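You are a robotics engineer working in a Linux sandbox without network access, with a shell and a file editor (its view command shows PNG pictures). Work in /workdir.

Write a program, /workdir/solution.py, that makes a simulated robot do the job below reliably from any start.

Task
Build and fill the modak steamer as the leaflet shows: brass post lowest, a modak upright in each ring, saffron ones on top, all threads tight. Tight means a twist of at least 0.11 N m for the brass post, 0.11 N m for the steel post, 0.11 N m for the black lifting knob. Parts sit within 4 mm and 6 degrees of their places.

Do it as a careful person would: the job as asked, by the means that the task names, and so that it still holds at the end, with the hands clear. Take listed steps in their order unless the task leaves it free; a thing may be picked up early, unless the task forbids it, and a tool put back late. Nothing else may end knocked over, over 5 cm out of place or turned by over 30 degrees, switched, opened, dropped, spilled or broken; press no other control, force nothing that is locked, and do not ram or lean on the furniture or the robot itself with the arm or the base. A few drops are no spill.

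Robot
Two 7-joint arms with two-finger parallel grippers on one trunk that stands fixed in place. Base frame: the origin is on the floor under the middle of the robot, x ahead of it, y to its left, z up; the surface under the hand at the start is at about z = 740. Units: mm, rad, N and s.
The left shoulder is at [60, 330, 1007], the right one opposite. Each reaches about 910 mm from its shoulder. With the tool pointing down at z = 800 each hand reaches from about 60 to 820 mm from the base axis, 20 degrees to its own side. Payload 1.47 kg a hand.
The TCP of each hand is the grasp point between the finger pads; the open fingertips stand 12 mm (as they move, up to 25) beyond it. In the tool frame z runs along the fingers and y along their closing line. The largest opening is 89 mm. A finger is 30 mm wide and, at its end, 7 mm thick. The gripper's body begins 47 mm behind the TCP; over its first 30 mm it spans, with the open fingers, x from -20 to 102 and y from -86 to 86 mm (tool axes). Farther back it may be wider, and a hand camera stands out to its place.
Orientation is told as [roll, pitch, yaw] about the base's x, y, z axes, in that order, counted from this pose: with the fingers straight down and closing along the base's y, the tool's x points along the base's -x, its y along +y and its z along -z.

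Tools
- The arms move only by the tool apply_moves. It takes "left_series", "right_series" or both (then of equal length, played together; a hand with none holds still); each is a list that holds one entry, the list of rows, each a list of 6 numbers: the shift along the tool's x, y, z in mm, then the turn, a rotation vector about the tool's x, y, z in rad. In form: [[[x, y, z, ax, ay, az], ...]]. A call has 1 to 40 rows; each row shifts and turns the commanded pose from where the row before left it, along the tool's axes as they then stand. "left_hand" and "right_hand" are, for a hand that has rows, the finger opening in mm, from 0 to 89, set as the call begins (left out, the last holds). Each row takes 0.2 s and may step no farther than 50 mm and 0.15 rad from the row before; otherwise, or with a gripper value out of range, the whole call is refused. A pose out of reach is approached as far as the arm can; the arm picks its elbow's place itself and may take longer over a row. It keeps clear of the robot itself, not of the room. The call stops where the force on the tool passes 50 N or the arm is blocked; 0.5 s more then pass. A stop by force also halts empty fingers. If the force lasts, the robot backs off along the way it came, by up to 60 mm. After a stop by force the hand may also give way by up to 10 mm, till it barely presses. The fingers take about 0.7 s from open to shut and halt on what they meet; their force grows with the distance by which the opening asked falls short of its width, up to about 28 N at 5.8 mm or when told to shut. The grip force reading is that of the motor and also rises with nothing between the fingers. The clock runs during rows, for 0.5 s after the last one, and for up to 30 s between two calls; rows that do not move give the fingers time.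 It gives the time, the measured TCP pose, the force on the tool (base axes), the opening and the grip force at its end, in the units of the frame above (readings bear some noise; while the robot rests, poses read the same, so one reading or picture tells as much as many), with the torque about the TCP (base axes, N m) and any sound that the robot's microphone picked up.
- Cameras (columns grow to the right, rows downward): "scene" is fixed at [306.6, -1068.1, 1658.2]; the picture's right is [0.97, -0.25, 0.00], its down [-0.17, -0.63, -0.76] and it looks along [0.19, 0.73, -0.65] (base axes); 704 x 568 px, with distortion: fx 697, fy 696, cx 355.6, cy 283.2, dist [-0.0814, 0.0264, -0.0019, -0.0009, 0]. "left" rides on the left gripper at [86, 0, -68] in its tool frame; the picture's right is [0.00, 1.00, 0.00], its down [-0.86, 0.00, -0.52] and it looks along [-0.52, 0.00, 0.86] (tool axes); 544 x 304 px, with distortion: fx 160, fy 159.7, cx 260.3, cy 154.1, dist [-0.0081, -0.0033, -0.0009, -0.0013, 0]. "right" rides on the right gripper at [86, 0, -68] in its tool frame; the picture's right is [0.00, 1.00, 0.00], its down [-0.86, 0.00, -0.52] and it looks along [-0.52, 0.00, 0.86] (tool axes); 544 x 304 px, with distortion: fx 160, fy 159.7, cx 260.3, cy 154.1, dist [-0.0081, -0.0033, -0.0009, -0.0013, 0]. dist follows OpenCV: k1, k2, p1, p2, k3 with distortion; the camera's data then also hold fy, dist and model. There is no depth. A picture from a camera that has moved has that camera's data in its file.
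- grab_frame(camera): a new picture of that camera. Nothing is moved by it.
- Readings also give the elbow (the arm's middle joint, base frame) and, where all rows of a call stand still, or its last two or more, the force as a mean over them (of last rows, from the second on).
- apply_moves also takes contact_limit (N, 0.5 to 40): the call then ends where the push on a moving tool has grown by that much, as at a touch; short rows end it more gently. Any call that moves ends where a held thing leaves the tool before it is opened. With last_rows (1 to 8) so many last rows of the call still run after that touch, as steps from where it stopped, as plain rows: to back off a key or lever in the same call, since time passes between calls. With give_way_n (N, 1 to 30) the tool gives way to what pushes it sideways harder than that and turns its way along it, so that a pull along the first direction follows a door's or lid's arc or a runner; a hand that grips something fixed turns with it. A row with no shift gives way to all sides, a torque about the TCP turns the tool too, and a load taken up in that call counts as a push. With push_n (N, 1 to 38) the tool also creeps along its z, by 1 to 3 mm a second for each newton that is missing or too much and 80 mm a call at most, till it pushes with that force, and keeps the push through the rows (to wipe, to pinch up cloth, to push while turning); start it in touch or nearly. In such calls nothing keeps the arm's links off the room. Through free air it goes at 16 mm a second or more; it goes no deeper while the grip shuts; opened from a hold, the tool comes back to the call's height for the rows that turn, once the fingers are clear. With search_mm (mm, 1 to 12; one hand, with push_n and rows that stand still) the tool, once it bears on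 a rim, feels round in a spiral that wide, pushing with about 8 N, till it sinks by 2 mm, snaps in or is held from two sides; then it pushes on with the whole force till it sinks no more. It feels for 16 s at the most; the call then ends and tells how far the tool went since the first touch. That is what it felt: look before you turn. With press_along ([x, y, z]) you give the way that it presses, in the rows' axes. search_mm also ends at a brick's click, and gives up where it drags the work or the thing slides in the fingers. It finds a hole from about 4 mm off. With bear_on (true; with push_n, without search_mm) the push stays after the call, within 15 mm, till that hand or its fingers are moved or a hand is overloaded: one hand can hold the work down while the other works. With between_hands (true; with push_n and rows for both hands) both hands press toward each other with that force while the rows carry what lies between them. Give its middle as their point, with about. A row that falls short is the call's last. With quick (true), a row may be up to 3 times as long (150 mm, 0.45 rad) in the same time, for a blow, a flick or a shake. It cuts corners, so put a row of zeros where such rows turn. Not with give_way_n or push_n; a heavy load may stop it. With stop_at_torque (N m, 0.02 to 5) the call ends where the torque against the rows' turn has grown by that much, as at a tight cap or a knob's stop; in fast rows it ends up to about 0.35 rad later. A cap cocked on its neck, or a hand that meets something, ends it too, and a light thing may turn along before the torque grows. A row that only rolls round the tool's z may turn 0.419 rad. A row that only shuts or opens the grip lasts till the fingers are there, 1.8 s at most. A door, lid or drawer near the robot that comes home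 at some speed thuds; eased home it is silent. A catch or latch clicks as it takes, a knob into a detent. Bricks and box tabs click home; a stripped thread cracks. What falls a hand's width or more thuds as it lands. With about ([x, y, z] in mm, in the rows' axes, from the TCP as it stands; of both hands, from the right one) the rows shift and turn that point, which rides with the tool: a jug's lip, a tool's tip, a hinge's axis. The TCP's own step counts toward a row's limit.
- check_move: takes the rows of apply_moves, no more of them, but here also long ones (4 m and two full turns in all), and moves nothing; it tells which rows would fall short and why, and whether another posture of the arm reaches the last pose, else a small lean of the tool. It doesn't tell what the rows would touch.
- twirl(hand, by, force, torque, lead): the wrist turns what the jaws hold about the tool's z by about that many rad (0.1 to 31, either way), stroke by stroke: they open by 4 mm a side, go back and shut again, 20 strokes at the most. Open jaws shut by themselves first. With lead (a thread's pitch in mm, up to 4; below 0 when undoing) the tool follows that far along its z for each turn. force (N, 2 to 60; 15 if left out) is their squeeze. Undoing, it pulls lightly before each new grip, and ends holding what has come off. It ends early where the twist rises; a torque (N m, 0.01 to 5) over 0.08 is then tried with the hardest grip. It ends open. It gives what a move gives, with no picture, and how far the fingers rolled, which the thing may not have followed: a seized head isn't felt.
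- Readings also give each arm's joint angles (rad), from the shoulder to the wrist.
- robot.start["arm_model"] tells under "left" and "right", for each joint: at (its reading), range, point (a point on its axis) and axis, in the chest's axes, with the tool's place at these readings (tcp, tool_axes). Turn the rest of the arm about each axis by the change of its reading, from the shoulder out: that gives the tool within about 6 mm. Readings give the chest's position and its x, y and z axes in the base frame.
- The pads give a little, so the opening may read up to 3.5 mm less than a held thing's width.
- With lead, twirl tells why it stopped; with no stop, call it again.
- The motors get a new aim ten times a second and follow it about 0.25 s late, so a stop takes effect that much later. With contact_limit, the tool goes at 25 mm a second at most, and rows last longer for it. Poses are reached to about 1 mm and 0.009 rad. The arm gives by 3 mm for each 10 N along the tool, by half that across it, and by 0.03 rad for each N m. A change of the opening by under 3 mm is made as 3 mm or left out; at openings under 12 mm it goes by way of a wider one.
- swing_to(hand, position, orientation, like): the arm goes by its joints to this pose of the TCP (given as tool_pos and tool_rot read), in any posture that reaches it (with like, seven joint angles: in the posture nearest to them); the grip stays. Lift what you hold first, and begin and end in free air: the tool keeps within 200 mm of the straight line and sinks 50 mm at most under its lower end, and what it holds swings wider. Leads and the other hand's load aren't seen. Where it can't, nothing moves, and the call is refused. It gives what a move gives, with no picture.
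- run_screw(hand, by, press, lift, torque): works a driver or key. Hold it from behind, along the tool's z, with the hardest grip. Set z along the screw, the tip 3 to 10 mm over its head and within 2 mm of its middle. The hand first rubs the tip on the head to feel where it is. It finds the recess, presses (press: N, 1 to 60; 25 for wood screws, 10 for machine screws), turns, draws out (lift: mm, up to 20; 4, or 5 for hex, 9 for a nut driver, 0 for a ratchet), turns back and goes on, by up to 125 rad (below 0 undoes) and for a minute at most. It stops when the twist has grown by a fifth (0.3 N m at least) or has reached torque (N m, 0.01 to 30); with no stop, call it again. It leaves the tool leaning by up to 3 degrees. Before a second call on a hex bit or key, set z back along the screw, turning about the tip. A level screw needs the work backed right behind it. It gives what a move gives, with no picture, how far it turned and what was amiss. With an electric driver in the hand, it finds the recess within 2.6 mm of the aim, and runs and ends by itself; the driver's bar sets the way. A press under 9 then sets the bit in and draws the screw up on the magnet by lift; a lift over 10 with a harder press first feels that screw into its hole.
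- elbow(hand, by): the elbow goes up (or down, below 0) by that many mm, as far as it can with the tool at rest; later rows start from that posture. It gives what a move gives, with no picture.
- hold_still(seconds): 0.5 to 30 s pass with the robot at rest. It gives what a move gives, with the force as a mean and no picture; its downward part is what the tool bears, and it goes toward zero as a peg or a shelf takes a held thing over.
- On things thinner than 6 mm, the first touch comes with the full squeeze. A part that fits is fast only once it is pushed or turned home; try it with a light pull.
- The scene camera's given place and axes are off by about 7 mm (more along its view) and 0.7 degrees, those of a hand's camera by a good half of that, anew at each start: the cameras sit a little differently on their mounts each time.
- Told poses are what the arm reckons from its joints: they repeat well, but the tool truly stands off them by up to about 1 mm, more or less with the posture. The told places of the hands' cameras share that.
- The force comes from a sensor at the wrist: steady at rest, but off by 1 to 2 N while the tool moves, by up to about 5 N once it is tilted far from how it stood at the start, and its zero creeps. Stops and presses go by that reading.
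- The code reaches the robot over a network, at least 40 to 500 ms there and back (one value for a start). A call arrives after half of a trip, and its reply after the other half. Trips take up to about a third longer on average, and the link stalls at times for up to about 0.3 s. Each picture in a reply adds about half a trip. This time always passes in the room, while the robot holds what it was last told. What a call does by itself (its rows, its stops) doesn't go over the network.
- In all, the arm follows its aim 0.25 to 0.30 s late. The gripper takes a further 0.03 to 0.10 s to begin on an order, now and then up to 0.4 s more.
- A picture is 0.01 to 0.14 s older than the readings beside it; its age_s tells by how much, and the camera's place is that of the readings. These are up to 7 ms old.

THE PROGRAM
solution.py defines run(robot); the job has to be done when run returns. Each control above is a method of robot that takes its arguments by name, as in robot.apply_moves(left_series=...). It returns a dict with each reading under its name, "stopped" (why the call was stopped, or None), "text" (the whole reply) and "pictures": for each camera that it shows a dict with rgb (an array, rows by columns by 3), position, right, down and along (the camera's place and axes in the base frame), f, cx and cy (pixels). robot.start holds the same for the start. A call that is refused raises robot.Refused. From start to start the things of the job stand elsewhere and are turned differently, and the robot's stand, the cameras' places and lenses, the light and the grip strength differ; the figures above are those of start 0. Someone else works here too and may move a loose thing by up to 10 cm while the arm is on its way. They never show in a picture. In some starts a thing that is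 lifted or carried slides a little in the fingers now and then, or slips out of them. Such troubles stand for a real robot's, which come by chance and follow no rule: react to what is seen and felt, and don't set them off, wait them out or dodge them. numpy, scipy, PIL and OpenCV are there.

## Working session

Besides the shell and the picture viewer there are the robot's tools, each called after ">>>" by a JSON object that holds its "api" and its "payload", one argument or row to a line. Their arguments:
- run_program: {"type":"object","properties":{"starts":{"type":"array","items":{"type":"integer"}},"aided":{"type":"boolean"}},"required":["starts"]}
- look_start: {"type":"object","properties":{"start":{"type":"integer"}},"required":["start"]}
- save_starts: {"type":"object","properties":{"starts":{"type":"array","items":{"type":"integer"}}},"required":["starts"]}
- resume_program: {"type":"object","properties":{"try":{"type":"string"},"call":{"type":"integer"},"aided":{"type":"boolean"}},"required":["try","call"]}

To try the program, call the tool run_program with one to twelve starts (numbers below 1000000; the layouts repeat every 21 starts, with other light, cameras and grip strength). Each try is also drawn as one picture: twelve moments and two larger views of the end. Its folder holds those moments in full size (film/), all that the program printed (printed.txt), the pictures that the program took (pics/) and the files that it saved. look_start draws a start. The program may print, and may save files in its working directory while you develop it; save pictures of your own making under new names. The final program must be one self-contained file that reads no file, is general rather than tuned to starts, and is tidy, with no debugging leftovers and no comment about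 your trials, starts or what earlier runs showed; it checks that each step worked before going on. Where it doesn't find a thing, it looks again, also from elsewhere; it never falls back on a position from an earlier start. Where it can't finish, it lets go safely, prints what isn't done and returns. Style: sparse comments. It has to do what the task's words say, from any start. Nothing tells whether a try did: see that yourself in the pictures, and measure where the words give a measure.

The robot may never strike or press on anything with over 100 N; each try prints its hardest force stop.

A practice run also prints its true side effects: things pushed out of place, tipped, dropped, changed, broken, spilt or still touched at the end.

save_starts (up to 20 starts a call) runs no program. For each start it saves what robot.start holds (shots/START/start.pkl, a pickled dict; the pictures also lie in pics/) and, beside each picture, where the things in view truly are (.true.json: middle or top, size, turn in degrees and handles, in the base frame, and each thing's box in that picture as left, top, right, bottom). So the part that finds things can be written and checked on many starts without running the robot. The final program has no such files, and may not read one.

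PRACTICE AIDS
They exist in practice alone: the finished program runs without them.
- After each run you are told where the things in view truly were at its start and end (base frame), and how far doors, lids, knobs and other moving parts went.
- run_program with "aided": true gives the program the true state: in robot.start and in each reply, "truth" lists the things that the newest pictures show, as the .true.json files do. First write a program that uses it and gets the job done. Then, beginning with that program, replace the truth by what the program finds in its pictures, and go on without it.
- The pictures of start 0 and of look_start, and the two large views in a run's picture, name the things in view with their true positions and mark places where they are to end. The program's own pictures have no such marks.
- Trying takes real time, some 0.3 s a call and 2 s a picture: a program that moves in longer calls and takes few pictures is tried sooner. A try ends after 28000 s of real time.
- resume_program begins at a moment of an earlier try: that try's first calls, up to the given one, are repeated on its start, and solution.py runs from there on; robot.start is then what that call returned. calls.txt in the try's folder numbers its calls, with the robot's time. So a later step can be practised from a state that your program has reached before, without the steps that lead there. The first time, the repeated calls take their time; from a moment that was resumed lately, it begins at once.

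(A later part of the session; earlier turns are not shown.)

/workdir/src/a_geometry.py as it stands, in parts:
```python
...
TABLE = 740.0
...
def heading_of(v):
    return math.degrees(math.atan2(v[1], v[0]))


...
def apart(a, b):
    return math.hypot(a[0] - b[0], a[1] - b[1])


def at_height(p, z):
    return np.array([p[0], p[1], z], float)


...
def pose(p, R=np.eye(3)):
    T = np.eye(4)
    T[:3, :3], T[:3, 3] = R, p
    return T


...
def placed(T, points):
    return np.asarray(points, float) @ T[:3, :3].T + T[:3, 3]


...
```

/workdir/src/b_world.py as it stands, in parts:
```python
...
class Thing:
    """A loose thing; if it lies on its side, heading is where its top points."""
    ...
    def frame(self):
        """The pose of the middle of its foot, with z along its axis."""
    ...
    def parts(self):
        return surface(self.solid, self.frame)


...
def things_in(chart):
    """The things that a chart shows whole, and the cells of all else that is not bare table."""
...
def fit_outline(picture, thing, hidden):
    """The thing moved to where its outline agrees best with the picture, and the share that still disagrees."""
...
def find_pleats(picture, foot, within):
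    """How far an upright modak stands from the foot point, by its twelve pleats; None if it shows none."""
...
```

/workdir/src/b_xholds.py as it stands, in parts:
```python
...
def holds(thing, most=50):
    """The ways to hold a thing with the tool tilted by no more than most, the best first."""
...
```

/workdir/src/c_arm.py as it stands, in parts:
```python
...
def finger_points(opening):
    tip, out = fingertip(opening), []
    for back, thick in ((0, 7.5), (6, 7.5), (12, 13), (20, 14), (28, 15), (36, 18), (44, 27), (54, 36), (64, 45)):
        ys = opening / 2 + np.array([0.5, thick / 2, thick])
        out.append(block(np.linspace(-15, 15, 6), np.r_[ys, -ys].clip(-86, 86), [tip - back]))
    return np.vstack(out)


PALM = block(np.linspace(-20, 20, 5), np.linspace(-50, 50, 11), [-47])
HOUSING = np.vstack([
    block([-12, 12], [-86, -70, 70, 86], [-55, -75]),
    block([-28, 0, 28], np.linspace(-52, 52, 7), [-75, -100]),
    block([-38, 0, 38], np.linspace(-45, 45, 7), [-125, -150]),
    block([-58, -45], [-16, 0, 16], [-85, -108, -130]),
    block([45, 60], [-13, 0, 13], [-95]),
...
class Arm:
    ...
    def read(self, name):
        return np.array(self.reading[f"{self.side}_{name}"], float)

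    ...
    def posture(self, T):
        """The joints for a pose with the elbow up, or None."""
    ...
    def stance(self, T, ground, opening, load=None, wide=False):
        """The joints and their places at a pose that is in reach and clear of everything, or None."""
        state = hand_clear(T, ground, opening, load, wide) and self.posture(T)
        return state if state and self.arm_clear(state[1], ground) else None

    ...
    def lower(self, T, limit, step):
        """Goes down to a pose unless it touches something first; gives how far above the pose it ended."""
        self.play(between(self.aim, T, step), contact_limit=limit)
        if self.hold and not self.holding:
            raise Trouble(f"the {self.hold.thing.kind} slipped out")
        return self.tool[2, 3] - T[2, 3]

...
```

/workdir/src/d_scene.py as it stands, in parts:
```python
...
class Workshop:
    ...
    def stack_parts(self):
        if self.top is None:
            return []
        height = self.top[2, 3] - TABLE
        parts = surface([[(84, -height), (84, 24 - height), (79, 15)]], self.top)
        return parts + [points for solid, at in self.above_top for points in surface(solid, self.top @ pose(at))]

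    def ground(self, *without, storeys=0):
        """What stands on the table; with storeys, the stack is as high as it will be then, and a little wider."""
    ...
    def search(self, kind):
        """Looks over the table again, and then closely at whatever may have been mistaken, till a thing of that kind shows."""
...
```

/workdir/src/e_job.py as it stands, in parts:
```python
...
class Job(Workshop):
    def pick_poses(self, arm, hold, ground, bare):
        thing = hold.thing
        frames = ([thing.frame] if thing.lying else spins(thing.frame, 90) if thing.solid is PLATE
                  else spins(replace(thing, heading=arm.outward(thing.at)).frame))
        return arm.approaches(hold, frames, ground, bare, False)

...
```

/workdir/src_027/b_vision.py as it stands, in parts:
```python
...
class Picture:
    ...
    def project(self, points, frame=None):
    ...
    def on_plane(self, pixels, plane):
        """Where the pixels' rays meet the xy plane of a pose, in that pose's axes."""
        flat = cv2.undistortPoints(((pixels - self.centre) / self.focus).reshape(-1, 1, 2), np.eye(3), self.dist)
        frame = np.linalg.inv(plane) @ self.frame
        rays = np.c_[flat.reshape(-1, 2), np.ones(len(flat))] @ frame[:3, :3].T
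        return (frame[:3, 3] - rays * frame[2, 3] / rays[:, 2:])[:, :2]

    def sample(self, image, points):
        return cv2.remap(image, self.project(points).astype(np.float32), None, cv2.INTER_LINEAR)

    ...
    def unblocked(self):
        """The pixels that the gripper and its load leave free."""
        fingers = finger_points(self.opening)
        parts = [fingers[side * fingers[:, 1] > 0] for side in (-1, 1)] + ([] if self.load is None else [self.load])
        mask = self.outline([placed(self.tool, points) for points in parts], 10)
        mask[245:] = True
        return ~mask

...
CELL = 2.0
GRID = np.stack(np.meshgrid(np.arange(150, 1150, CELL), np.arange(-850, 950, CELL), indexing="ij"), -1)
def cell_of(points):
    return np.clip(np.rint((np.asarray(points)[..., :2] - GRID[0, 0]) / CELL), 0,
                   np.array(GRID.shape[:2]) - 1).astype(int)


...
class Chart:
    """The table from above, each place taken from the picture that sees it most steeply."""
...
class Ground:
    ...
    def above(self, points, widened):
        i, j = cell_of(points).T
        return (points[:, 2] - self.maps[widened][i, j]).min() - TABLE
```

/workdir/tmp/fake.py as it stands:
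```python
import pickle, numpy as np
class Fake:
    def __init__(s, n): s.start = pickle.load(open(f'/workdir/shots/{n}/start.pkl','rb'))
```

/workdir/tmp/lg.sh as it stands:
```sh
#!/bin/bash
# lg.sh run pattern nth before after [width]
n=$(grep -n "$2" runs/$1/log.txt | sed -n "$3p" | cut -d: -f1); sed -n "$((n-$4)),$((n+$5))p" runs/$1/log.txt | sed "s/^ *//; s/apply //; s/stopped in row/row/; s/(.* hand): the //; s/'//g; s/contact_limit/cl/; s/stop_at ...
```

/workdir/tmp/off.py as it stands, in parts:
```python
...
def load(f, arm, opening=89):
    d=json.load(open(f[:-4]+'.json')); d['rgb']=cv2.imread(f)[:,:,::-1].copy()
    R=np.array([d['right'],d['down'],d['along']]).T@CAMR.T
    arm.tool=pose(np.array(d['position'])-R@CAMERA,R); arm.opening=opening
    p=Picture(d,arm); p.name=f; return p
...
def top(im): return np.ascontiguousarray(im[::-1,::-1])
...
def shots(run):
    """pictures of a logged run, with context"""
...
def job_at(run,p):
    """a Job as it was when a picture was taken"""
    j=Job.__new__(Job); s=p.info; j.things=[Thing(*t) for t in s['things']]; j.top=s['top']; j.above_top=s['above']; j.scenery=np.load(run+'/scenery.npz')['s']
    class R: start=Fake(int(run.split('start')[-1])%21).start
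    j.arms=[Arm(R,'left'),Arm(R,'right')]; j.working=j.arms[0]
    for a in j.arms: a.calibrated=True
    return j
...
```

```bash
cd /workdir && for s in 1 3 4 6 7; do echo "== $s"; grep -n "held thing\|slipped out" runs/028_start$s/log.txt | grep -v '!!.*stopped' | sed "s/^\([0-9]*\): */\1 /; s/apply //; s/stopped in row/row/; s/(.* hand): the .*//; s/'//g; s/contact_limit/cl/; s/  */ /g; s/ Tz [-0-9.]*//; s/left_hand\|right_hand/h/" | cut -c1-130; done
```

```text
== 1
163 #95 l 3 [838.6, 134.9, 809.1] F [0.6, -0.5, 0.1] w 0.0 19.9 t167 STOP row 3 
231 #144 l 17 [599.4, 298.2, 813.0] F [0.3, 0.1, -0.4] w 0.0 21.3 t247 STOP row 15 
554 #351 r 4 {h: 37.4} [764.7, -79.5, 770.7] F [-0.1, 0.2, 0.7] w 38.8 2.9 t700 STOP row 4 
710 #423 l 28 [569.3, -77.9, 853.4] F [0.9, 0.2, -0.2] w 0.0 21.1 t839 STOP row 22 
920 #564 r 4 {h: 37.4} [710.6, -359.5, 773.1] F [-0.2, 0.4, 0.2] w 38.4 3.2 t1167 STOP row 4 
1006 #602 r 4 {h: 37.4} [835.5, -204.4, 772.4] F [0.4, -0.3, 0.4] w 38.8 4.3 t1245 STOP row 4 
1049 #621 r 4 {h: 37.4} [866.2, -52.0, 773.1] F [-0.1, 0.0, 0.6] w 38.0 0.1 t1281 STOP row 4 
1232 #717 l 3 [636.0, 279.7, 843.2] F [0.6, -0.2, -0.6] w 0.0 21.1 t1471 STOP row 3 
1456 #873 l 18 [471.5, -89.2, 970.2] F [1.3, 0.5, 0.1] w 36.9 0.1 t1860 STOP row 7 
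1729 #1025 l 4 {h: 36.88} [494.7, -149.7, 771.2] F [0.9, 0.7, -0.2] w 38.0 1.4 t2133 STOP row 4 
1732 #1028 l 4 {h: 36.46} [494.8, -149.6, 771.6] F [0.9, 0.7, -0.2] w 37.6 3.2 t2138 STOP row 4 
1826 #1074 l 4 {h: 37.4} [495.0, -151.6, 770.6] F [1.0, 0.5, -0.3] w 40.1 0.0 t2228 STOP row 4 
== 3
208 #113 r 4 {h: 37.4} [796.8, -271.2, 771.0] F [-0.6, -0.2, -0.2] w 38.4 2.1 t208 STOP row 4 
331 #176 r 4 {h: 37.4} [665.4, -201.5, 769.1] F [-0.3, 0.0, 0.3] w 39.6 0.1 t331 STOP row 4 
645 #335 r 4 {h: 36.82} [642.6, -167.9, 769.3] F [-0.2, -0.3, 0.9] w 37.5 2.9 t608 STOP row 4 
810 #421 r 4 {h: 36.82} [642.8, -166.6, 768.8] F [-0.6, -0.2, 0.6] w 37.5 3.1 t754 STOP row 4 
1107 #594 l 4 {h: 37.4} [467.4, -177.2, 769.2] F [0.2, -0.4, -0.7] w 45.5 2.4 t1144 STOP row 4 
1381 #719 r 4 {h: 36.86} [643.1, -161.1, 769.0] F [-0.4, -0.5, 0.8] w 37.5 2.3 t1378 STOP row 4 
1460 #760 r 4 {h: 36.86} [642.3, -161.0, 768.6] F [-0.5, -0.4, 0.8] w 37.5 2.5 t1450 STOP row 4 
1539 #801 r 4 {h: 36.96} [642.5, -161.4, 768.5] F [-0.4, -0.3, 0.8] w 38.0 1.2 t1520 STOP row 4 
1622 #843 r 4 {h: 36.88} [642.9, -162.1, 768.5] F [-0.5, -0.3, 0.6] w 37.5 2.9 t1593 STOP row 4 
1663 #865 r 4 {h: 36.88} [642.7, -161.0, 768.9] F [-0.1, -0.1, 0.5] w 37.5 2.7 t1630 STOP row 4 
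1704 #887 r 4 {h: 36.88} [642.4, -162.4, 768.3] F [-0.3, -0.2, 0.5] w 37.5 2.1 t1668 STOP row 4 
1863 #969 r 5 [576.0, -179.9, 865.3] F [-0.4, 0.1, -0.1] w 36.8 0.0 t1808 STOP row 4 
2635 #1382 r 4 [643.3, -121.6, 815.3] F [0.4, 0.2, 0.7] w 37.3 0.1 t2508 STOP row 4 
2872 #1528 r 4 [638.6, -117.0, 793.1] F [0.1, 0.1, 0.7] w 41.2 0.1 t2745 STOP row 3 
3011 #1616 r 4 [639.9, -114.5, 799.5] F [0.1, 0.3, 0.4] w 41.2 0.1 t2885 STOP row 3 
3102 #1676 r 4 [636.8, -113.2, 800.0] F [0.1, -0.1, 0.6] w 40.5 0.0 t2977 STOP row 3 
3326 #1808 r 5 [574.6, -143.1, 867.3] F [0.1, -0.5, -0.4] w 38.4 0.2 t3192 STOP row 4 
== 4
342 !! the white modak slipped out
343 !! the white modak slipped out
== 6
178 #100 r 20 [411.6, 33.3, 933.5] F [-0.3, -0.3, -0.5] w 0.0 18.5 t175 STOP row 15 
926 #517 r 4 {h: 36.82} [809.4, -100.2, 772.2] F [0.3, 0.3, -1.7] w 38.0 0.5 t1057 STOP row 4 
1187 #682 l 4 {h: 37.4} [397.2, -227.5, 771.4] F [-0.3, -0.3, -0.6] w 38.5 0.9 t1490 STOP row 4 
== 7
336 #212 l 4 {h: 37.4} [313.3, -223.4, 768.5] F [0.0, -0.1, -0.1] w 38.4 0.7 t500 STOP row 4 
858 #488 r 25 [763.9, -4.3, 948.2] F [1.5, 2.0, -0.2] w 36.8 0.0 t1140 STOP row 9 
```

```bash
cd /workdir && grep -n "> move_aside\|> obstacle\|< obstacle\|< plan_aside\|!!\|> pick\|> add_\|> look_ahead\|> put_on" runs/028_start3/log.txt | sed 's/  */ /g' | cut -c1-110 | head -60
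```

```text
49: > add_plate
65: > pick left hold(plate@542.5,283.7 h10 w3)
141: > look_ahead 1
142: > move_aside steel post@839.0,-149.7 h60 lying
153: > obstacle steel post@841.3,-146.7 h60 lying
155: < plan_aside plan(right tilt 8 w38 -> white modak@702.0,-428.0 h-9)
156: < obstacle white modak@754.9,-134.1 h0
157: > move_aside white modak@754.9,-134.1 h0 steel post@841.3,-146.7 h60 lying
164: < plan_aside plan(right tilt 8 w38 -> white modak@702.0,-428.0 h-9)
165: > pick right hold(white modak@756.3,-133.7 h0 w38)
173: > put_on_table right white modak@702.0,-428.0 h-9
191: > obstacle steel post@841.7,-146.0 h60 lying
193: < plan_aside plan(right tilt 8 w38 -> white modak@596.0,-482.0 h-16)
194: < obstacle white modak@801.2,-271.7 h0
195: > move_aside white modak@801.2,-271.7 h0 steel post@841.7,-146.0 h60 lying
202: < plan_aside plan(right tilt 8 w38 -> white modak@596.0,-482.0 h-16)
203: > pick right hold(white modak@799.5,-270.0 h0 w38)
211: > put_on_table right white modak@596.0,-482.0 h-16
229: > obstacle steel post@841.4,-146.6 h60 lying
231: < plan_aside plan(left tilt 22 w22 -> brass post@690.0,250.0 h128 lying)
232: < obstacle brass post@790.9,3.8 h129 lying
233: > move_aside brass post@790.9,3.8 h129 lying steel post@841.4,-146.6 h60 lying
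245: < plan_aside plan(left tilt 22 w22 -> brass post@690.0,250.0 h128 lying)
246: > pick left hold(brass post@791.0,9.3 h129 lying w22)
253: > put_on_table left brass post@690.0,250.0 h128 lying
273: > obstacle steel post@841.5,-146.2 h60 lying
275: < plan_aside plan(right tilt 0 w38 -> white modak@466.0,-176.0 h21)
276: < obstacle white modak@669.3,-112.3 h0
277: > move_aside white modak@669.3,-112.3 h0 steel post@841.5,-146.2 h60 lying
284: < plan_aside plan(right tilt 0 w38 -> white modak@466.0,-176.0 h21)
285: > pick right hold(white modak@669.4,-109.8 h0 w38)
296: > put_on_table right white modak@466.0,-176.0 h21
314: > obstacle steel post@841.7,-146.5 h59 lying
316: < plan_aside plan(right tilt 0 w38 -> white modak@644.0,-168.0 h15)
317: < obstacle white modak@667.6,-202.6 h0
318: > move_aside white modak@667.6,-202.6 h0 steel post@841.7,-146.5 h59 lying
325: < plan_aside plan(right tilt 0 w38 -> white modak@644.0,-168.0 h15)
326: > pick right hold(white modak@666.0,-201.9 h0 w38)
334: > put_on_table right white modak@644.0,-168.0 h15
352: > obstacle steel post@841.4,-146.4 h60 lying
354: < plan_aside plan(right tilt 0 w38 -> saffron modak@484.0,-456.0 h-17)
355: < obstacle saffron modak@755.7,-316.3 h0
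356: > move_aside saffron modak@755.7,-316.3 h0 steel post@841.4,-146.4 h60 lying
363: < plan_aside plan(right tilt 0 w38 -> saffron modak@484.0,-456.0 h-17)
364: > pick right hold(saffron modak@758.4,-322.2 h0 w38)
375: > put_on_table right saffron modak@484.0,-456.0 h-17
393: > obstacle steel post@841.3,-146.5 h60 lying
395: < plan_aside plan(right tilt 0 w38 -> white modak@642.0,-170.0 h15)
396: < obstacle white modak@644.0,-168.0 h15
397: > move_aside white modak@644.0,-168.0 h15 steel post@841.3,-146.5 h60 lying
404: < plan_aside plan(right tilt 0 w38 -> white modak@642.0,-166.0 h16)
405: > pick right hold(white modak@645.0,-168.9 h0 w38)
413: > put_on_table right white modak@642.0,-166.0 h16
423: !! cannot get at the steel post
426: > move_aside steel post@839.0,-149.7 h60 lying
435: > obstacle steel post@841.1,-146.6 h60 lying
437: < plan_aside plan(right tilt 0 w38 -> white modak@642.0,-166.0 h16)
438: < obstacle white modak@642.0,-166.0 h16
439: > move_aside white modak@642.0,-166.0 h16 steel post@841.1,-146.6 h60 lying
446: < plan_aside plan(right tilt 0 w38 -> white modak@642.0,-164.0 h16)
```

```bash
cd /workdir && cat tmp/v2.py; sed -n 143,152p runs/028_start3/log.txt | cut -c1-150; cat tmp/pv.py
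```

```text
exec(open('/workdir/tmp/off.py').read())
rows=[]
for run,kind in (('025_start3','steel post'),('025_start4','steel post'),('025_start1','knob')):
    run='/workdir/runs/'+run; P=shots(run); p=P[-1]; j=job_at(run,p); t=j.of_kind(kind)[0]
    g=j.ground(); bare=j.ground(t)
    print(kind,t.at,t.heading,t.lying,[(round(apart(a.shoulder,t.at)),round(wrapped(t.heading-a.outward(t.at)))) for a in j.arms])
    from collections import Counter
    C=Counter()
    for h in holds(t):
        T=t.frame@h.grip
        for a in j.arms:
            if not a.posture(T): C['reach']+=1; continue
            f=bare.above(placed(T,finger_points(h.opening)),2)>1; pa=bare.above(placed(T,PALM),2)>1; ho=bare.above(placed(T,HOUSING),10)>4
            C[(a.side,'end' if h.width>60 else 'rough' if h.rough else 'side','f' if not f else 'p' if not pa else 'h' if not ho else 'arm' if not a.stance(T,bare,h.opening) else 'hover' if not j.pick_poses(a,h,g,bare) else 'ok')]+=1
    print(dict(C))
    (i0,j0),(i1,j1)=cell_of(t.at-200),cell_of(t.at+200)
    hm=cv2.applyColorMap(np.clip(np.sqrt(g.heights)*16,0,255).astype(np.uint8),cv2.COLORMAP_TURBO)
    rows.append(np.hstack([cv2.resize(top(hm[i0:i1,j0:j1]),(400,400),interpolation=0),cv2.resize(p.rgb[...,::-1],(716,400))]))
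cv2.imwrite('tmp/o.png',cv2.resize(np.vstack(rows),None,fx=.8,fy=.8,interpolation=cv2.INTER_AREA))
   > park .
    #84 apply r 27  [374.6, -576.4, 1069.3] F [-0.4, 0.0, 0.2] Tz 0.01 w 88.8 0.0 t152 
    #85 swing r 0 {'hand': 'right'} [375.1, -576.2, 1069.7] F [-0.4, 0.0, 0.2] Tz 0.01 w 88.8 0.1 t156 
   > inspect right steel post@839.0,-149.7 h60 lying
    #86 apply r 16  [773.7, -166.2, 818.3] F [-0.4, -0.2, -0.4] Tz 0.01 w 88.8 0.3 t160 
    #87 pic 36
    fit steel post@841.3,-146.7 h60 lying 0.075
    fit steel post@835.7,-155.9 h238 lying 0.110
   < inspect steel post@841.3,-146.7 h60 lying
   > plan_aside steel post@841.3,-146.7 h60 lying None
exec(open('/workdir/tmp/off.py').read())
# pv.py run pic pic ... (1-based as in the log) ; run can repeat
ims=[];run=None
for a in sys.argv[1:]:
    if 'start' in a: run='/workdir/runs/'+a; fs=[f for f in sorted(glob.glob(run+'/pics/*.png'),key=lambda f:int(os.path.basename(f).split('_')[0])) if '/000_' not in f]
    else:
        im=cv2.imread(fs[int(a)-1]); cv2.putText(im,run.split('/')[-1]+' '+a,(4,296),0,.5,(0,0,255)); ims.append(im)
c=min(3,len(ims)) if len(ims)!=4 else 2
while len(ims)%c: ims.append(ims[0]*0)
cv2.imwrite('/workdir/tmp/o.png',np.vstack([np.hstack(ims[i:i+c]) for i in range(0,len(ims),c)]))
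```

```bash
cd /workdir && cat > tmp/v3.py <<'EOF'
exec(open('/workdir/tmp/off.py').read())
from collections import Counter
run='/workdir/runs/028_start3'; P=shots(run); p=P[35]; j=job_at(run,p)
t=Thing('steel post',np.array([841.3,-146.7]),60,True); j.things=[t]
g=j.ground(); bare=j.ground(t)
for h in holds(t):
    T=t.frame@h.grip
    for a in j.arms:
        if not a.posture(T): continue
        print(a.side,'end' if h.width>60 else 'rough' if h.rough else 'side', 'tilt %.0f'%math.degrees(math.acos(-T[2,2])),'yaw %.0f'%heading_of(T[:3,1]),'%.0f %.0f %.0f'%(bare.above(placed(T,finger_points(h.opening)),2),bare.above(placed(T,PALM),2),bare.above(placed(T,HOUSING),10)), bool(a.stance(T,bare,h.opening)), bool(j.pick_poses(a,h,g,bare)))
(i0,j0),(i1,j1)=cell_of(t.at-200),cell_of(t.at+200)
hm=cv2.applyColorMap(np.clip(np.sqrt(g.heights)*16,0,255).astype(np.uint8),cv2.COLORMAP_TURBO)
cv2.imwrite('tmp/o.png',np.hstack([cv2.resize(top(hm[i0:i1,j0:j1]),(400,400),interpolation=0),cv2.resize(p.rgb[...,::-1],(716,400))]))
EOF
python3 tmp/v3.py | awk '{print}' | head -50
```

```text
right side tilt 36 yaw -30 -10 54 -5 False False
right side tilt 42 yaw -30 -8 53 -5 False False
right side tilt 36 yaw 150 -10 54 -5 False False
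right side tilt 48 yaw -30 -7 47 -5 False False
right side tilt 42 yaw 150 -8 53 -5 False False
right end tilt 36 yaw -120 -15 53 55 False False
right end tilt 42 yaw -120 -13 49 51 False False
right end tilt 36 yaw 60 -15 53 23 False False
right end tilt 48 yaw -120 -9 43 40 False False
right end tilt 42 yaw 60 -13 49 11 False False
right rough tilt 29 yaw -45 -16 63 22 False False
right rough tilt 36 yaw -45 -13 58 31 False False
right rough tilt 29 yaw 135 -16 63 22 False False
right rough tilt 42 yaw -45 -11 53 35 False False
right rough tilt 36 yaw 135 -13 58 27 False False
right rough tilt 48 yaw -45 -7 47 38 False False
right rough tilt 42 yaw 135 -11 53 15 False False
right rough tilt 22 yaw -60 -11 67 39 False False
right rough tilt 29 yaw -60 -11 63 62 False False
right rough tilt 22 yaw 120 -11 67 52 False False
right rough tilt 36 yaw -60 -8 58 66 False False
right rough tilt 29 yaw 120 -11 63 41 False False
right rough tilt 36 yaw 120 -8 58 27 False False
```

View /workdir/tmp/o.png

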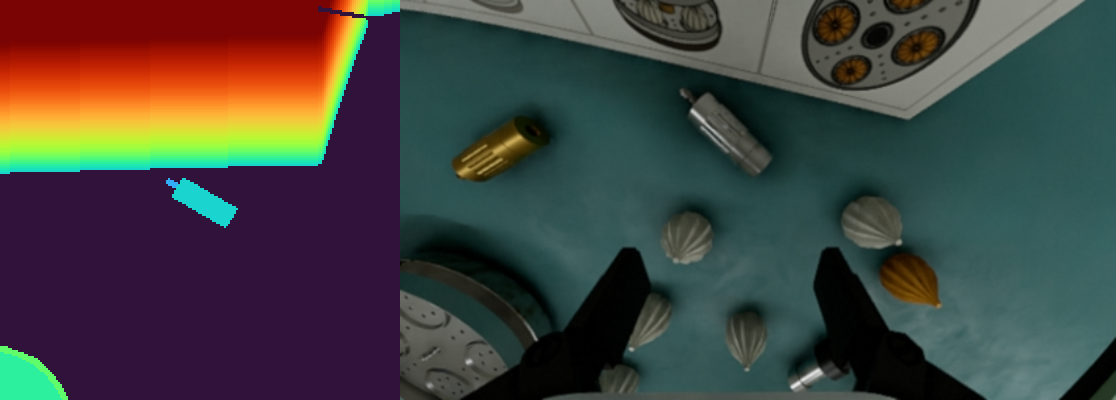

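```bash
cd /workdir && cat > tmp/v4.py <<'EOF'
exec(open('/workdir/tmp/off.py').read())
run='/workdir/runs/028_start3'; P=shots(run); sc=np.load(run+'/scenery.npz')['s']
print('map edge', [GRID[300+np.argmax(sc[300:,cell_of([0,y])[1]]),0,0] for y in (-220,-150,-80)])
seen=set()
for k,p in enumerate(P[:140]):
    eye=p.frame[:3,3]; key=tuple((eye//30).astype(int))
    if key in seen or eye[0]<600 or abs(eye[1]+150)>200: continue
    seen.add(key); out=[]
    for y in (-220,-80):
        xs=np.arange(850,930,.5); pts=np.stack([xs,np.full_like(xs,y),np.full_like(xs,TABLE)],-1)[None]
        c=p.sample(p.cover,pts)[0]; f=p.sample(p.unblocked.astype(np.float32),pts)[0]
        out.append(xs[len(xs)-np.argmax(c[::-1]<0.5)-1] if f.min()>.9 else None)
    print(k+1,eye.round(),'slope %.2f'%((885-eye[0])/(eye[2]-TABLE)),out)
EOF
python3 tmp/v4.py
```

```text
map edge [np.float64(876.0), np.float64(874.0), np.float64(872.0)]
26 [ 851. -196. 1058.] slope 0.11 [np.float64(876.0), np.float64(872.5)]
27 [ 631. -196. 1057.] slope 0.80 [None, None]
36 [ 842. -158.  900.] slope 0.27 [np.float64(876.5), None]
37 [ 757. -141.  899.] slope 0.80 [None, None]
38 [ 829. -121.  896.] slope 0.36 [None, None]
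41 [ 802. -278.  899.] slope 0.52 [None, None]
42 [ 871. -257.  895.] slope 0.09 [None, None]
44 [ 843. -153.  897.] slope 0.26 [np.float64(877.0), None]
45 [796.   6. 900.] slope 0.56 [None, None]
46 [827. -30. 895.] slope 0.37 [None, np.float64(874.0)]
49 [ 671. -119.  899.] slope 1.35 [None, None]
50 [751. -88. 882.] slope 0.95 [None, None]
53 [ 668. -208.  899.] slope 1.37 [None, None]
54 [ 750. -191.  882.] slope 0.95 [None, None]
55 [ 646. -175.  948.] slope 1.15 [None, None]
57 [ 756. -322.  899.] slope 0.81 [None, None]
58 [ 844. -327.  881.] slope 0.29 [None, None]
61 [ 644. -174.  900.] slope 1.51 [None, None]
62 [ 728. -153.  883.] slope 1.10 [None, None]
64 [ 840. -157.  897.] slope 0.29 [np.float64(876.5), None]
70 [ 726. -148.  882.] slope 1.13 [None, None]
135 [ 617. -264.  881.] slope 1.90 [None, None]
139 [643. -54. 882.] slope 1.70 [None, None]
```

```bash
cd /workdir && cat > tmp/v5.py <<'EOF'
exec(open('/workdir/tmp/off.py').read())
run='/workdir/runs/028_start3'; P=shots(run); Q=[P[k-1] for k in (26,36,37,38,41,42,49,50,57)]
G=[cv2.GaussianBlur(np.log(p.rgb.astype(np.float32).mean(2)+10),(0,0),1.2) for p in Q]
G=[g-cv2.GaussianBlur(g,(0,0),6) for g in G]
def cost(x):
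    x0,m,k=x
    y,z=np.meshgrid(np.arange(-240,-60,1.),np.arange(12,110,1.))
    pts=np.stack([x0+k*(y+150)/100+z/m,y,TABLE+z],-1)
    V=np.array([p.sample(g,pts) for p,g in zip(Q,G)]); W=np.array([p.sample(p.unblocked.astype(np.float32),pts)>.99 for p in Q])
    mean=(V*W).sum(0)/np.maximum(W.sum(0),1)
    return (((V-mean)*W)**2).sum()/((V*W)**2).sum()
best=min(((x0,m,-2.5) for x0 in range(862,895,3) for m in (1.2,1.5,1.8,2.2,2.7,3.5)),key=cost)
r=minimize(cost,best,method='Nelder-Mead',options={'initial_simplex':np.array(best)+np.vstack([np.zeros(3),np.diag([2,.2,1])])}); print(best,r.x,r.fun)
EOF
python3 tmp/v5.py; python3 - <<'EOF'
import json
t=json.load(open('/workdir/shots/3/pics/000_scene.true.json')); t=t if isinstance(t,list) else t.get('things',t)
print({x['name'] for x in t})
EOF
```

```text
(868, 1.5, -2.5) [865.44   1.33  -2.34] 0.23310056277574875
{'saffron modak', 'white modak', 'steamer plate', 'steamer base'}
```

```bash
cd /workdir && tmp/lg.sh 028_start4 "slipped out" 1 24 4 135; grep -n "pic \|fit \|!!\|> add_m" runs/028_start7/log.txt | sed -n '/left the tool/,$p' | grep -v "^.*pic.*xx" | awk '/fit|!!|add_/{print prev; print} {prev=$0}' | sed 's/  */ /g' | cut -c1-90 | head -20
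```

```text
#189 l 9 [375.9, 166.2, 817.2] F [0.1, 0.1, -0.1] w 88.3 0.1 t429 
#190 pic 47
fit white modak@438.8,196.6 h0 0.023
< inspect white modak@438.8,196.6 h0
> plan white modak@438.8,196.6 h0 .
< plan plan(left tilt 0 w38 -> None)
> pick left hold(white modak@438.8,196.6 h0 w38)
#191 l 4 {h: 53.0} [376.1, 166.2, 817.2] F [-0.1, 0.2, -0.2] w 53.7 0.0 t431 
#192 l 9 [438.6, 196.5, 817.0] F [-0.1, 0.2, -0.2] w 53.7 0.0 t434 
#193 pic 48
#194 l 10 {cl: 3} [438.7, 196.2, 768.7] F [-0.2, 0.4, 0.0] w 53.7 0.1 t437 
#195 l 4 {h: 37.4} [438.6, 196.2, 768.9] F [0.0, 0.5, 0.2] w 38.3 2.3 t439 
#196 l 2 [438.6, 196.2, 768.9] F [-0.1, 0.4, 0.3] w 38.3 2.1 t440 
#197 l 4 [438.1, 196.5, 817.3] F [-0.3, 0.4, -0.6] w 38.3 2.1 t441 
< fetch left
> find_stack left
#198 l 7 [564.5, 127.1, 846.5] F [-0.1, 0.4, -0.4] w 38.3 1.9 t443 
#199 pic 49
holes (34, T[628.37 101.51 772. ][-0. 0. -1.1])
< find_stack .
top T[628.37 101.51 772. ][-0. 0. -1.1]
> set_down left .
#200 l 12 [629.9, 151.9, 850.6] F [0.0, 0.3, -0.1] w 37.5 0.1 t447 
#201 l 8 {cl: 3} [629.6, 151.0, 821.8] F [-0.1, 0.5, -0.2] w 37.5 0.1 t449 STOP row 8 force on the tool changed by as much as was asked
!! the white modak slipped out
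!! the white modak slipped out
> recover
#202 l 5 [629.4, 151.6, 872.0] F [-0.2, 0.4, -0.1] w 37.5 0.1 t451 
#203 l 4 {h: 53.0} [629.4, 151.6, 871.8] F [0.0, 0.4, -0.2] w 53.7 0.0 t453 

859: !! stopped in row 9 (right hand): the held thing left the tool; the commanded pose is
859: !! stopped in row 9 (right hand): the held thing left the tool; the commanded pose is
860: !! stopped in row 9 (right hand): the held thing left the tool; the commanded pose is
904: #526 pic 110
906: > add_modak white modak
916: #530 pic 111
917: fit white modak@799.5,108.4 h0 0.222
954: #551 pic 116
955: !! no upright modak shows in the ring
955: !! no upright modak shows in the ring
958: > add_modak white modak
1002: #588 pic 132
1003: !! found no white modak
1003: !! found no white modak
1004: !! found no white modak
1004: !! found no white modak
1005: !! found no white modak
1005: !! found no white modak
1008: > add_modak white modak
```

```bash
cd /workdir && cat > tmp/v6.py <<'EOF'
exec(open('/workdir/tmp/off.py').read())
for run,sel in (('028_start1',lambda p:p.info['call']>873 and p.info['call']<990),('028_start7',lambda p:488<p.info['call']<600),('028_start4',lambda p:p.info['call']>180 and p.info['call']<240),('028_start3',lambda p:p.info['call']>1382)):
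    P=shots('/workdir/runs/'+run)
    print(run,[(k+1,p.info['ctx'][-1][:7]) for k,p in enumerate(P) if sel(p) and p.info['ctx'][-1]!='survey' ][:24])
EOF
python3 tmp/v6.py
```

```text
028_start1 [(203, 'inspect'), (204, 'pick'), (205, 'find_st'), (206, 'find_st'), (207, 'inspect'), (208, 'pick'), (209, 'find_st'), (210, 'find_st'), (211, 'check_m'), (212, 'check_m'), (213, 'inspect'), (214, 'pick'), (215, 'find_st'), (216, 'put_on_')]
028_start7 [(111, 'inspect'), (112, 'pick'), (113, 'find_st'), (114, 'find_st'), (115, 'check_m'), (116, 'check_m'), (132, 'search')]
028_start4 [(46, 'find_st'), (47, 'inspect'), (48, 'pick'), (49, 'find_st')]
028_start3 [(300, 'inspect'), (301, 'inspect'), (302, 'pick'), (303, 'put_on_'), (304, 'inspect'), (305, 'inspect'), (306, 'pick'), (307, 'put_on_'), (308, 'inspect'), (309, 'inspect'), (310, 'pick'), (311, 'put_on_'), (312, 'inspect'), (313, 'inspect'), (314, 'pick'), (330, 'inspect'), (331, 'inspect'), (332, 'pick'), (333, 'put_on_'), (334, 'inspect'), (335, 'inspect'), (336, 'pick'), (352, 'inspect'), (353, 'inspect')]
```

```bash
cd /workdir && python3 - <<'EOF'
import re,glob
for run in sorted(glob.glob('runs/028_start*')):
    L=open(run+'/log.txt').read().split('\n'); out=[]
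    for i,l in enumerate(L):
        if "_hand': 37.4}" in l:
            g=re.search(r"w (\S+) (\S+) t",L[i+1]); out.append(g[2]+('s' if 'STOP' in l else ''))
    print(run[-6:],*out[:22])
EOF
python3 tmp/pv.py 028_start7 111 115 028_start1 207 211 028_start3 331 028_start4 51
```

```text
start1 1.9 4.5 3.1s 2.6 2.7s 1.9 3.6s 1.9s 2.9 3.2 3.2 2.4 11.1 2.6 2.4 1.1 3.6 3.0s
start2 2.2 3.2s 3.9 3.7 2.9 2.5 4.1 1.5 2.6 5.3 2.2 2.7s
start3 3.3 2.2s 1.4 3.1s 1.7 3.2 2.4 2.4 2.0 2.2 1.8 0.8 1.4 1.4 2.0 0.8 2.2 1.9 1.7 2.1 3.9s 4.1
start4 2.5 2.1 1.0 1.5 2.5 1.2 2.8
start6 2.3 4.3 2.0 4.6 3.2 3.6 2.0 0.8 3.2s 3.4 3.5 2.8 2.5
start7 0.3s 2.5 3.0 2.4 2.9 3.5 2.6 3.0 1.9
```

View /workdir/tmp/o.png

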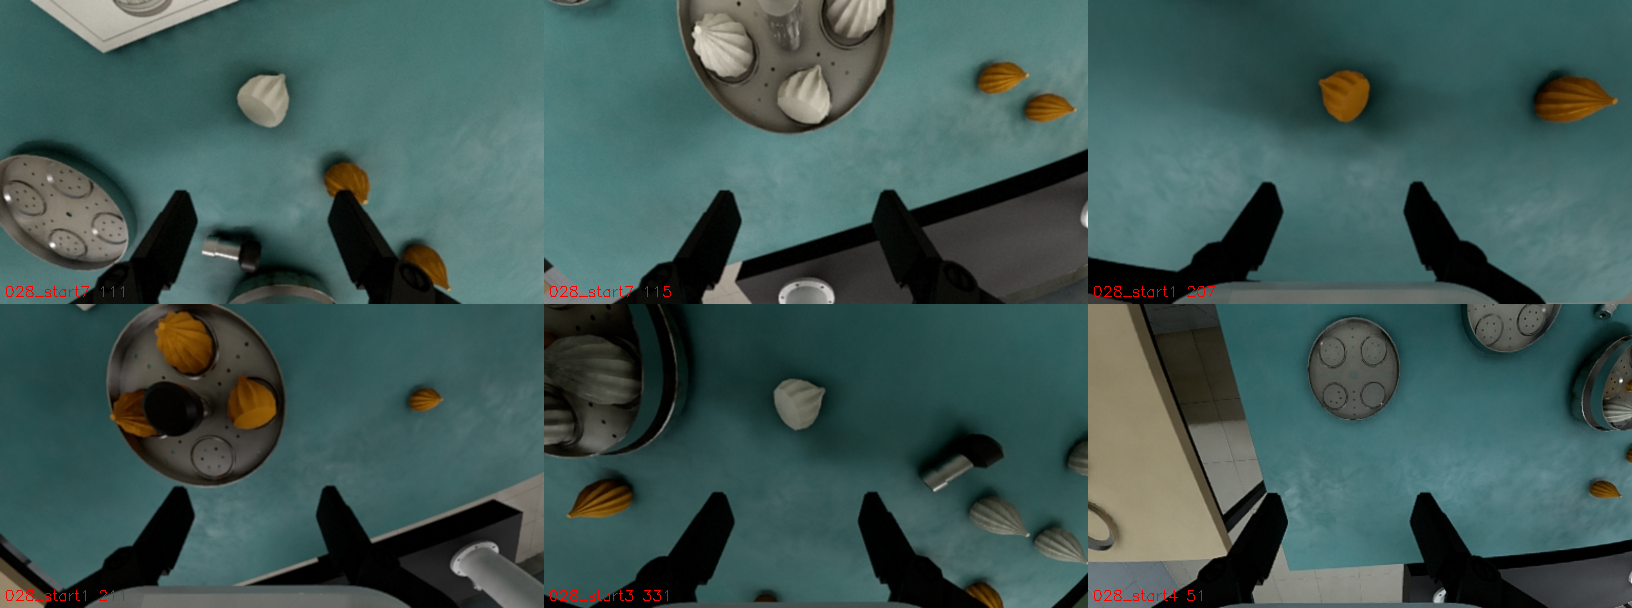

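```bash
cd /workdir && cat > tmp/v7.py <<'EOF'
exec(open('/workdir/tmp/off.py').read())
tiles=[]
for run in ['028_start%d'%k for k in (1,2,3,4,6,7)]+['025_start%d'%k for k in (0,)]:
    P=[p for p in shots('/workdir/runs/'+run) if p.info['ctx'][-1]=='find_stack' and len(p.info['above'])>=3 and p.info['top'][2,3]<850]
    for p in P[1::max(1,len(P)//2)][:2]:
        T=p.info['top']; g=np.stack(np.meshgrid(np.arange(-88,88,1.),np.arange(-88,88,1.),indexing='ij'),-1); pts=placed(T,np.dstack([g,np.full(g.shape[:2],14.)]))
        a=p.sample(p.rgb,pts).astype(np.float32); inside=np.linalg.norm(g,axis=2)<70
        L=np.log(cv2.GaussianBlur(a,(0,0),1.2)+8); warm=L[...,0]*.5+L[...,1]*.5-L[...,2]; br=L.mean(2)
        w=np.clip((warm-np.median(warm[inside]))*1200+100,0,255); b=np.clip((br-np.median(br[inside]))*200+100,0,255)
        tiles.append(np.vstack([a[...,::-1],np.dstack([w]*3),np.dstack([b]*3)]).astype(np.uint8))
cv2.imwrite('tmp/o.png',cv2.resize(np.hstack(tiles),None,fx=.72,fy=.72,interpolation=cv2.INTER_AREA))
EOF
python3 tmp/v7.py
```

```text
(no output)
```

View /workdir/tmp/o.png

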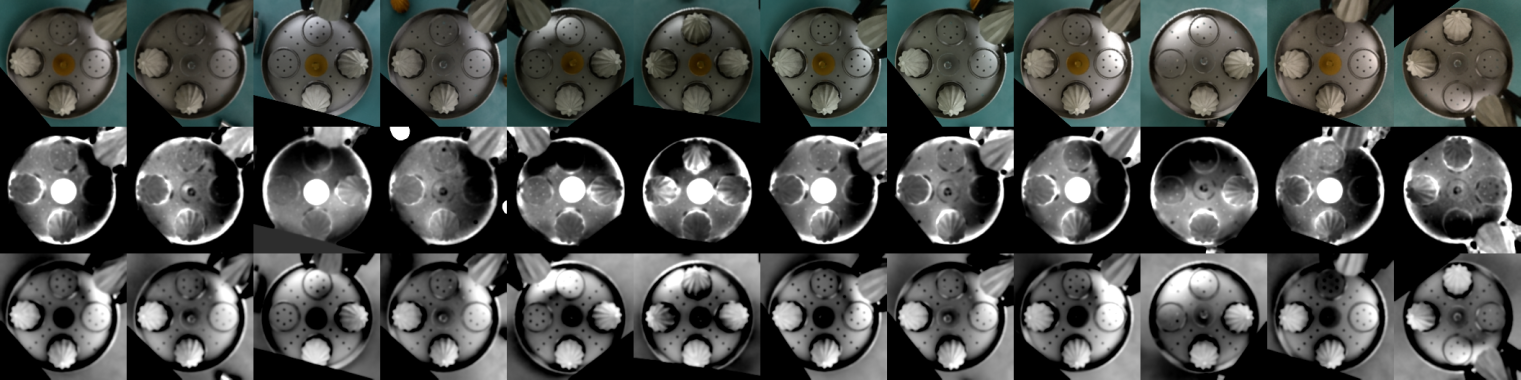

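```bash
cd /workdir && cat runs/028_start*/log.txt runs/025_start*/log.txt | grep "fit .* modak" | awk '{print $NF}' | sort -n | awk '{a[NR]=$1} END{print NR; for(q=0.5;q<1.0;q+=0.05) printf "%s ", a[int(q*NR)]; print ""; for(i=NR-24;i<=NR;i++) printf "%s ", a[i]; print ""}'
cat > tmp/v8.py <<'EOF'
exec(open('/workdir/tmp/off.py').read())
for run,ks,at in (('028_start7',(111,),(799,108)),('028_start1',(203,207,213),None),('028_start3',(300,304,308,312,331,335,353,380),None)):
    run='/workdir/runs/'+run; P=shots(run)
    for k in ks:
        p=P[k-1]; j=job_at(run,p); ch=Chart([p],j.stack_parts()); th,_=things_in(ch)
        c=p.on_plane(np.array([[272.,100.]]),pose([0,0,TABLE+12]))[0]; t=min(th,key=lambda t:apart(t.at,c))
        d=cv2.distanceTransform((ch.cover>.5).astype(np.uint8),cv2.DIST_L2,cv2.DIST_MASK_PRECISE)*CELL; i,jj=cell_of(t.at)
        hidden=j.stack_parts()+[q for o in th if o is not t for q in o.parts]
        u,mu=fit_outline(p,Thing(t.kind,t.at),hidden); t0=time.time()
        L=sorted((fit_outline(p,Thing(t.kind,t.at,h,True),hidden) for h in range(0,360,45)),key=lambda c:c[1])
        print(k,t.kind,t.at.round(),'depth %.1f'%d[i-6:i+7,jj-6:jj+7].max(),'up %.3f'%mu,find_pleats(p,u.frame[:3,3],4),'lying',[('%.0f'%(l.heading%360),'%.3f'%m) for l,m in L[:4]],L[0][0].at.round(1),'%.1fs'%(time.time()-t0))
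EOF
python3 tmp/v8.py
```

```text
163
0.038 0.044 0.051 0.055 0.076 0.091 0.103 0.191 0.194 0.196 
0.193 0.193 0.193 0.194 0.194 0.194 0.194 0.194 0.194 0.194 0.195 0.195 0.195 0.195 0.195 0.196 0.196 0.196 0.197 0.199 0.199 0.201 0.202 0.222 0.290 
111 white modak [799. 109.] depth 19.7 up 0.222 None lying [('305', '0.058'), ('305', '0.058'), ('185', '0.071'), ('185', '0.071')] [799.2 109. ] 0.5s
203 saffron modak [497.  88.] depth 18.9 up 0.088 [-0.75  0.  ] lying [('46', '0.060'), ('90', '0.064'), ('133', '0.065'), ('1', '0.066')] [497.4  88.5] 0.4s
207 saffron modak [536. -35.] depth 20.4 up 0.290 None lying [('72', '0.123'), ('72', '0.124'), ('187', '0.138'), ('188', '0.139')] [536.9 -35.1] 0.5s
213 saffron modak [ 560. -234.] depth 19.7 up 0.120 [-1.   -0.75] lying [('92', '0.063'), ('48', '0.064'), ('135', '0.067'), ('181', '0.067')] [ 560.1 -233.7] 0.4s
300 steel post [ 840. -150.] depth 12.6 up 0.330 None lying [('60', '0.060'), ('60', '0.062'), ('60', '0.062'), ('60', '0.062')] [ 841.8 -146.2] 0.5s
304 steel post [ 840. -150.] depth 12.8 up 0.342 None lying [('59', '0.063'), ('60', '0.064'), ('60', '0.066'), ('60', '0.066')] [ 842.  -145.9] 0.5s
308 steel post [ 840. -150.] depth 12.2 up 0.327 None lying [('60', '0.062'), ('60', '0.064'), ('60', '0.065'), ('60', '0.065')] [ 841.5 -146.4] 0.5s
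312 steel post [ 840. -150.] depth 12.6 up 0.322 None lying [('59', '0.063'), ('60', '0.065'), ('59', '0.065'), ('59', '0.065')] [ 842. -146.] 0.5s
331 white modak [ 637. -116.] depth 19.7 up 0.194 None lying [('318', '0.042'), ('318', '0.042'), ('319', '0.042'), ('193', '0.063')] [ 636.9 -115.5] 0.5s
335 white modak [ 638. -115.] depth 19.0 up 0.194 None lying [('300', '0.044'), ('301', '0.045'), ('176', '0.062'), ('176', '0.062')] [ 638.6 -115.1] 0.5s
353 white modak [ 637. -114.] depth 19.7 up 0.181 None lying [('295', '0.036'), ('296', '0.036'), ('173', '0.055'), ('173', '0.055')] [ 637.1 -114.3] 0.5s
380 white modak [ 635. -120.] depth 20.6 up 0.144 None lying [('250', '0.041'), ('250', '0.041'), ('173', '0.046'), ('168', '0.046')] [ 641.9 -118.7] 0.5s
```

```bash
cd /workdir && cat > tmp/v9.py <<'EOF'
exec(open('/workdir/tmp/off.py').read())
tiles=[]
for run,k,at,hs in (('028_start7',111,(799.2,109),(305,185)),('028_start1',207,(536.9,-35.1),(72,187)),('028_start3',331,(636.9,-115.5),(318,193)),('028_start3',380,(640,-119),(250,173))):
    p=shots('/workdir/runs/'+run)[k-1]; col=[]
    for h in hs:
        t,m=fit_outline(p,Thing('white modak',np.array(at),h,True),[]); c=p.project(at_height(t.at,755)).astype(int); lo=c-40
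        im=cv2.resize(p.rgb[lo[1]:lo[1]+80,lo[0]:lo[0]+80,::-1],None,fx=4,fy=4,interpolation=cv2.INTER_CUBIC)
        for q in t.parts: cv2.polylines(im,[cv2.convexHull(((p.project(q)-lo+.5)*4).astype(np.int32))],True,(0,0,255))
        cv2.polylines(im,[((p.project(t.parts[0][:32])-lo+.5)*4).astype(np.int32)],True,(255,0,0))
        col.append(im)
    tiles.append(np.vstack(col))
cv2.imwrite('tmp/o.png',np.hstack(tiles))
EOF
python3 tmp/v9.py
```

```text
(no output)
```

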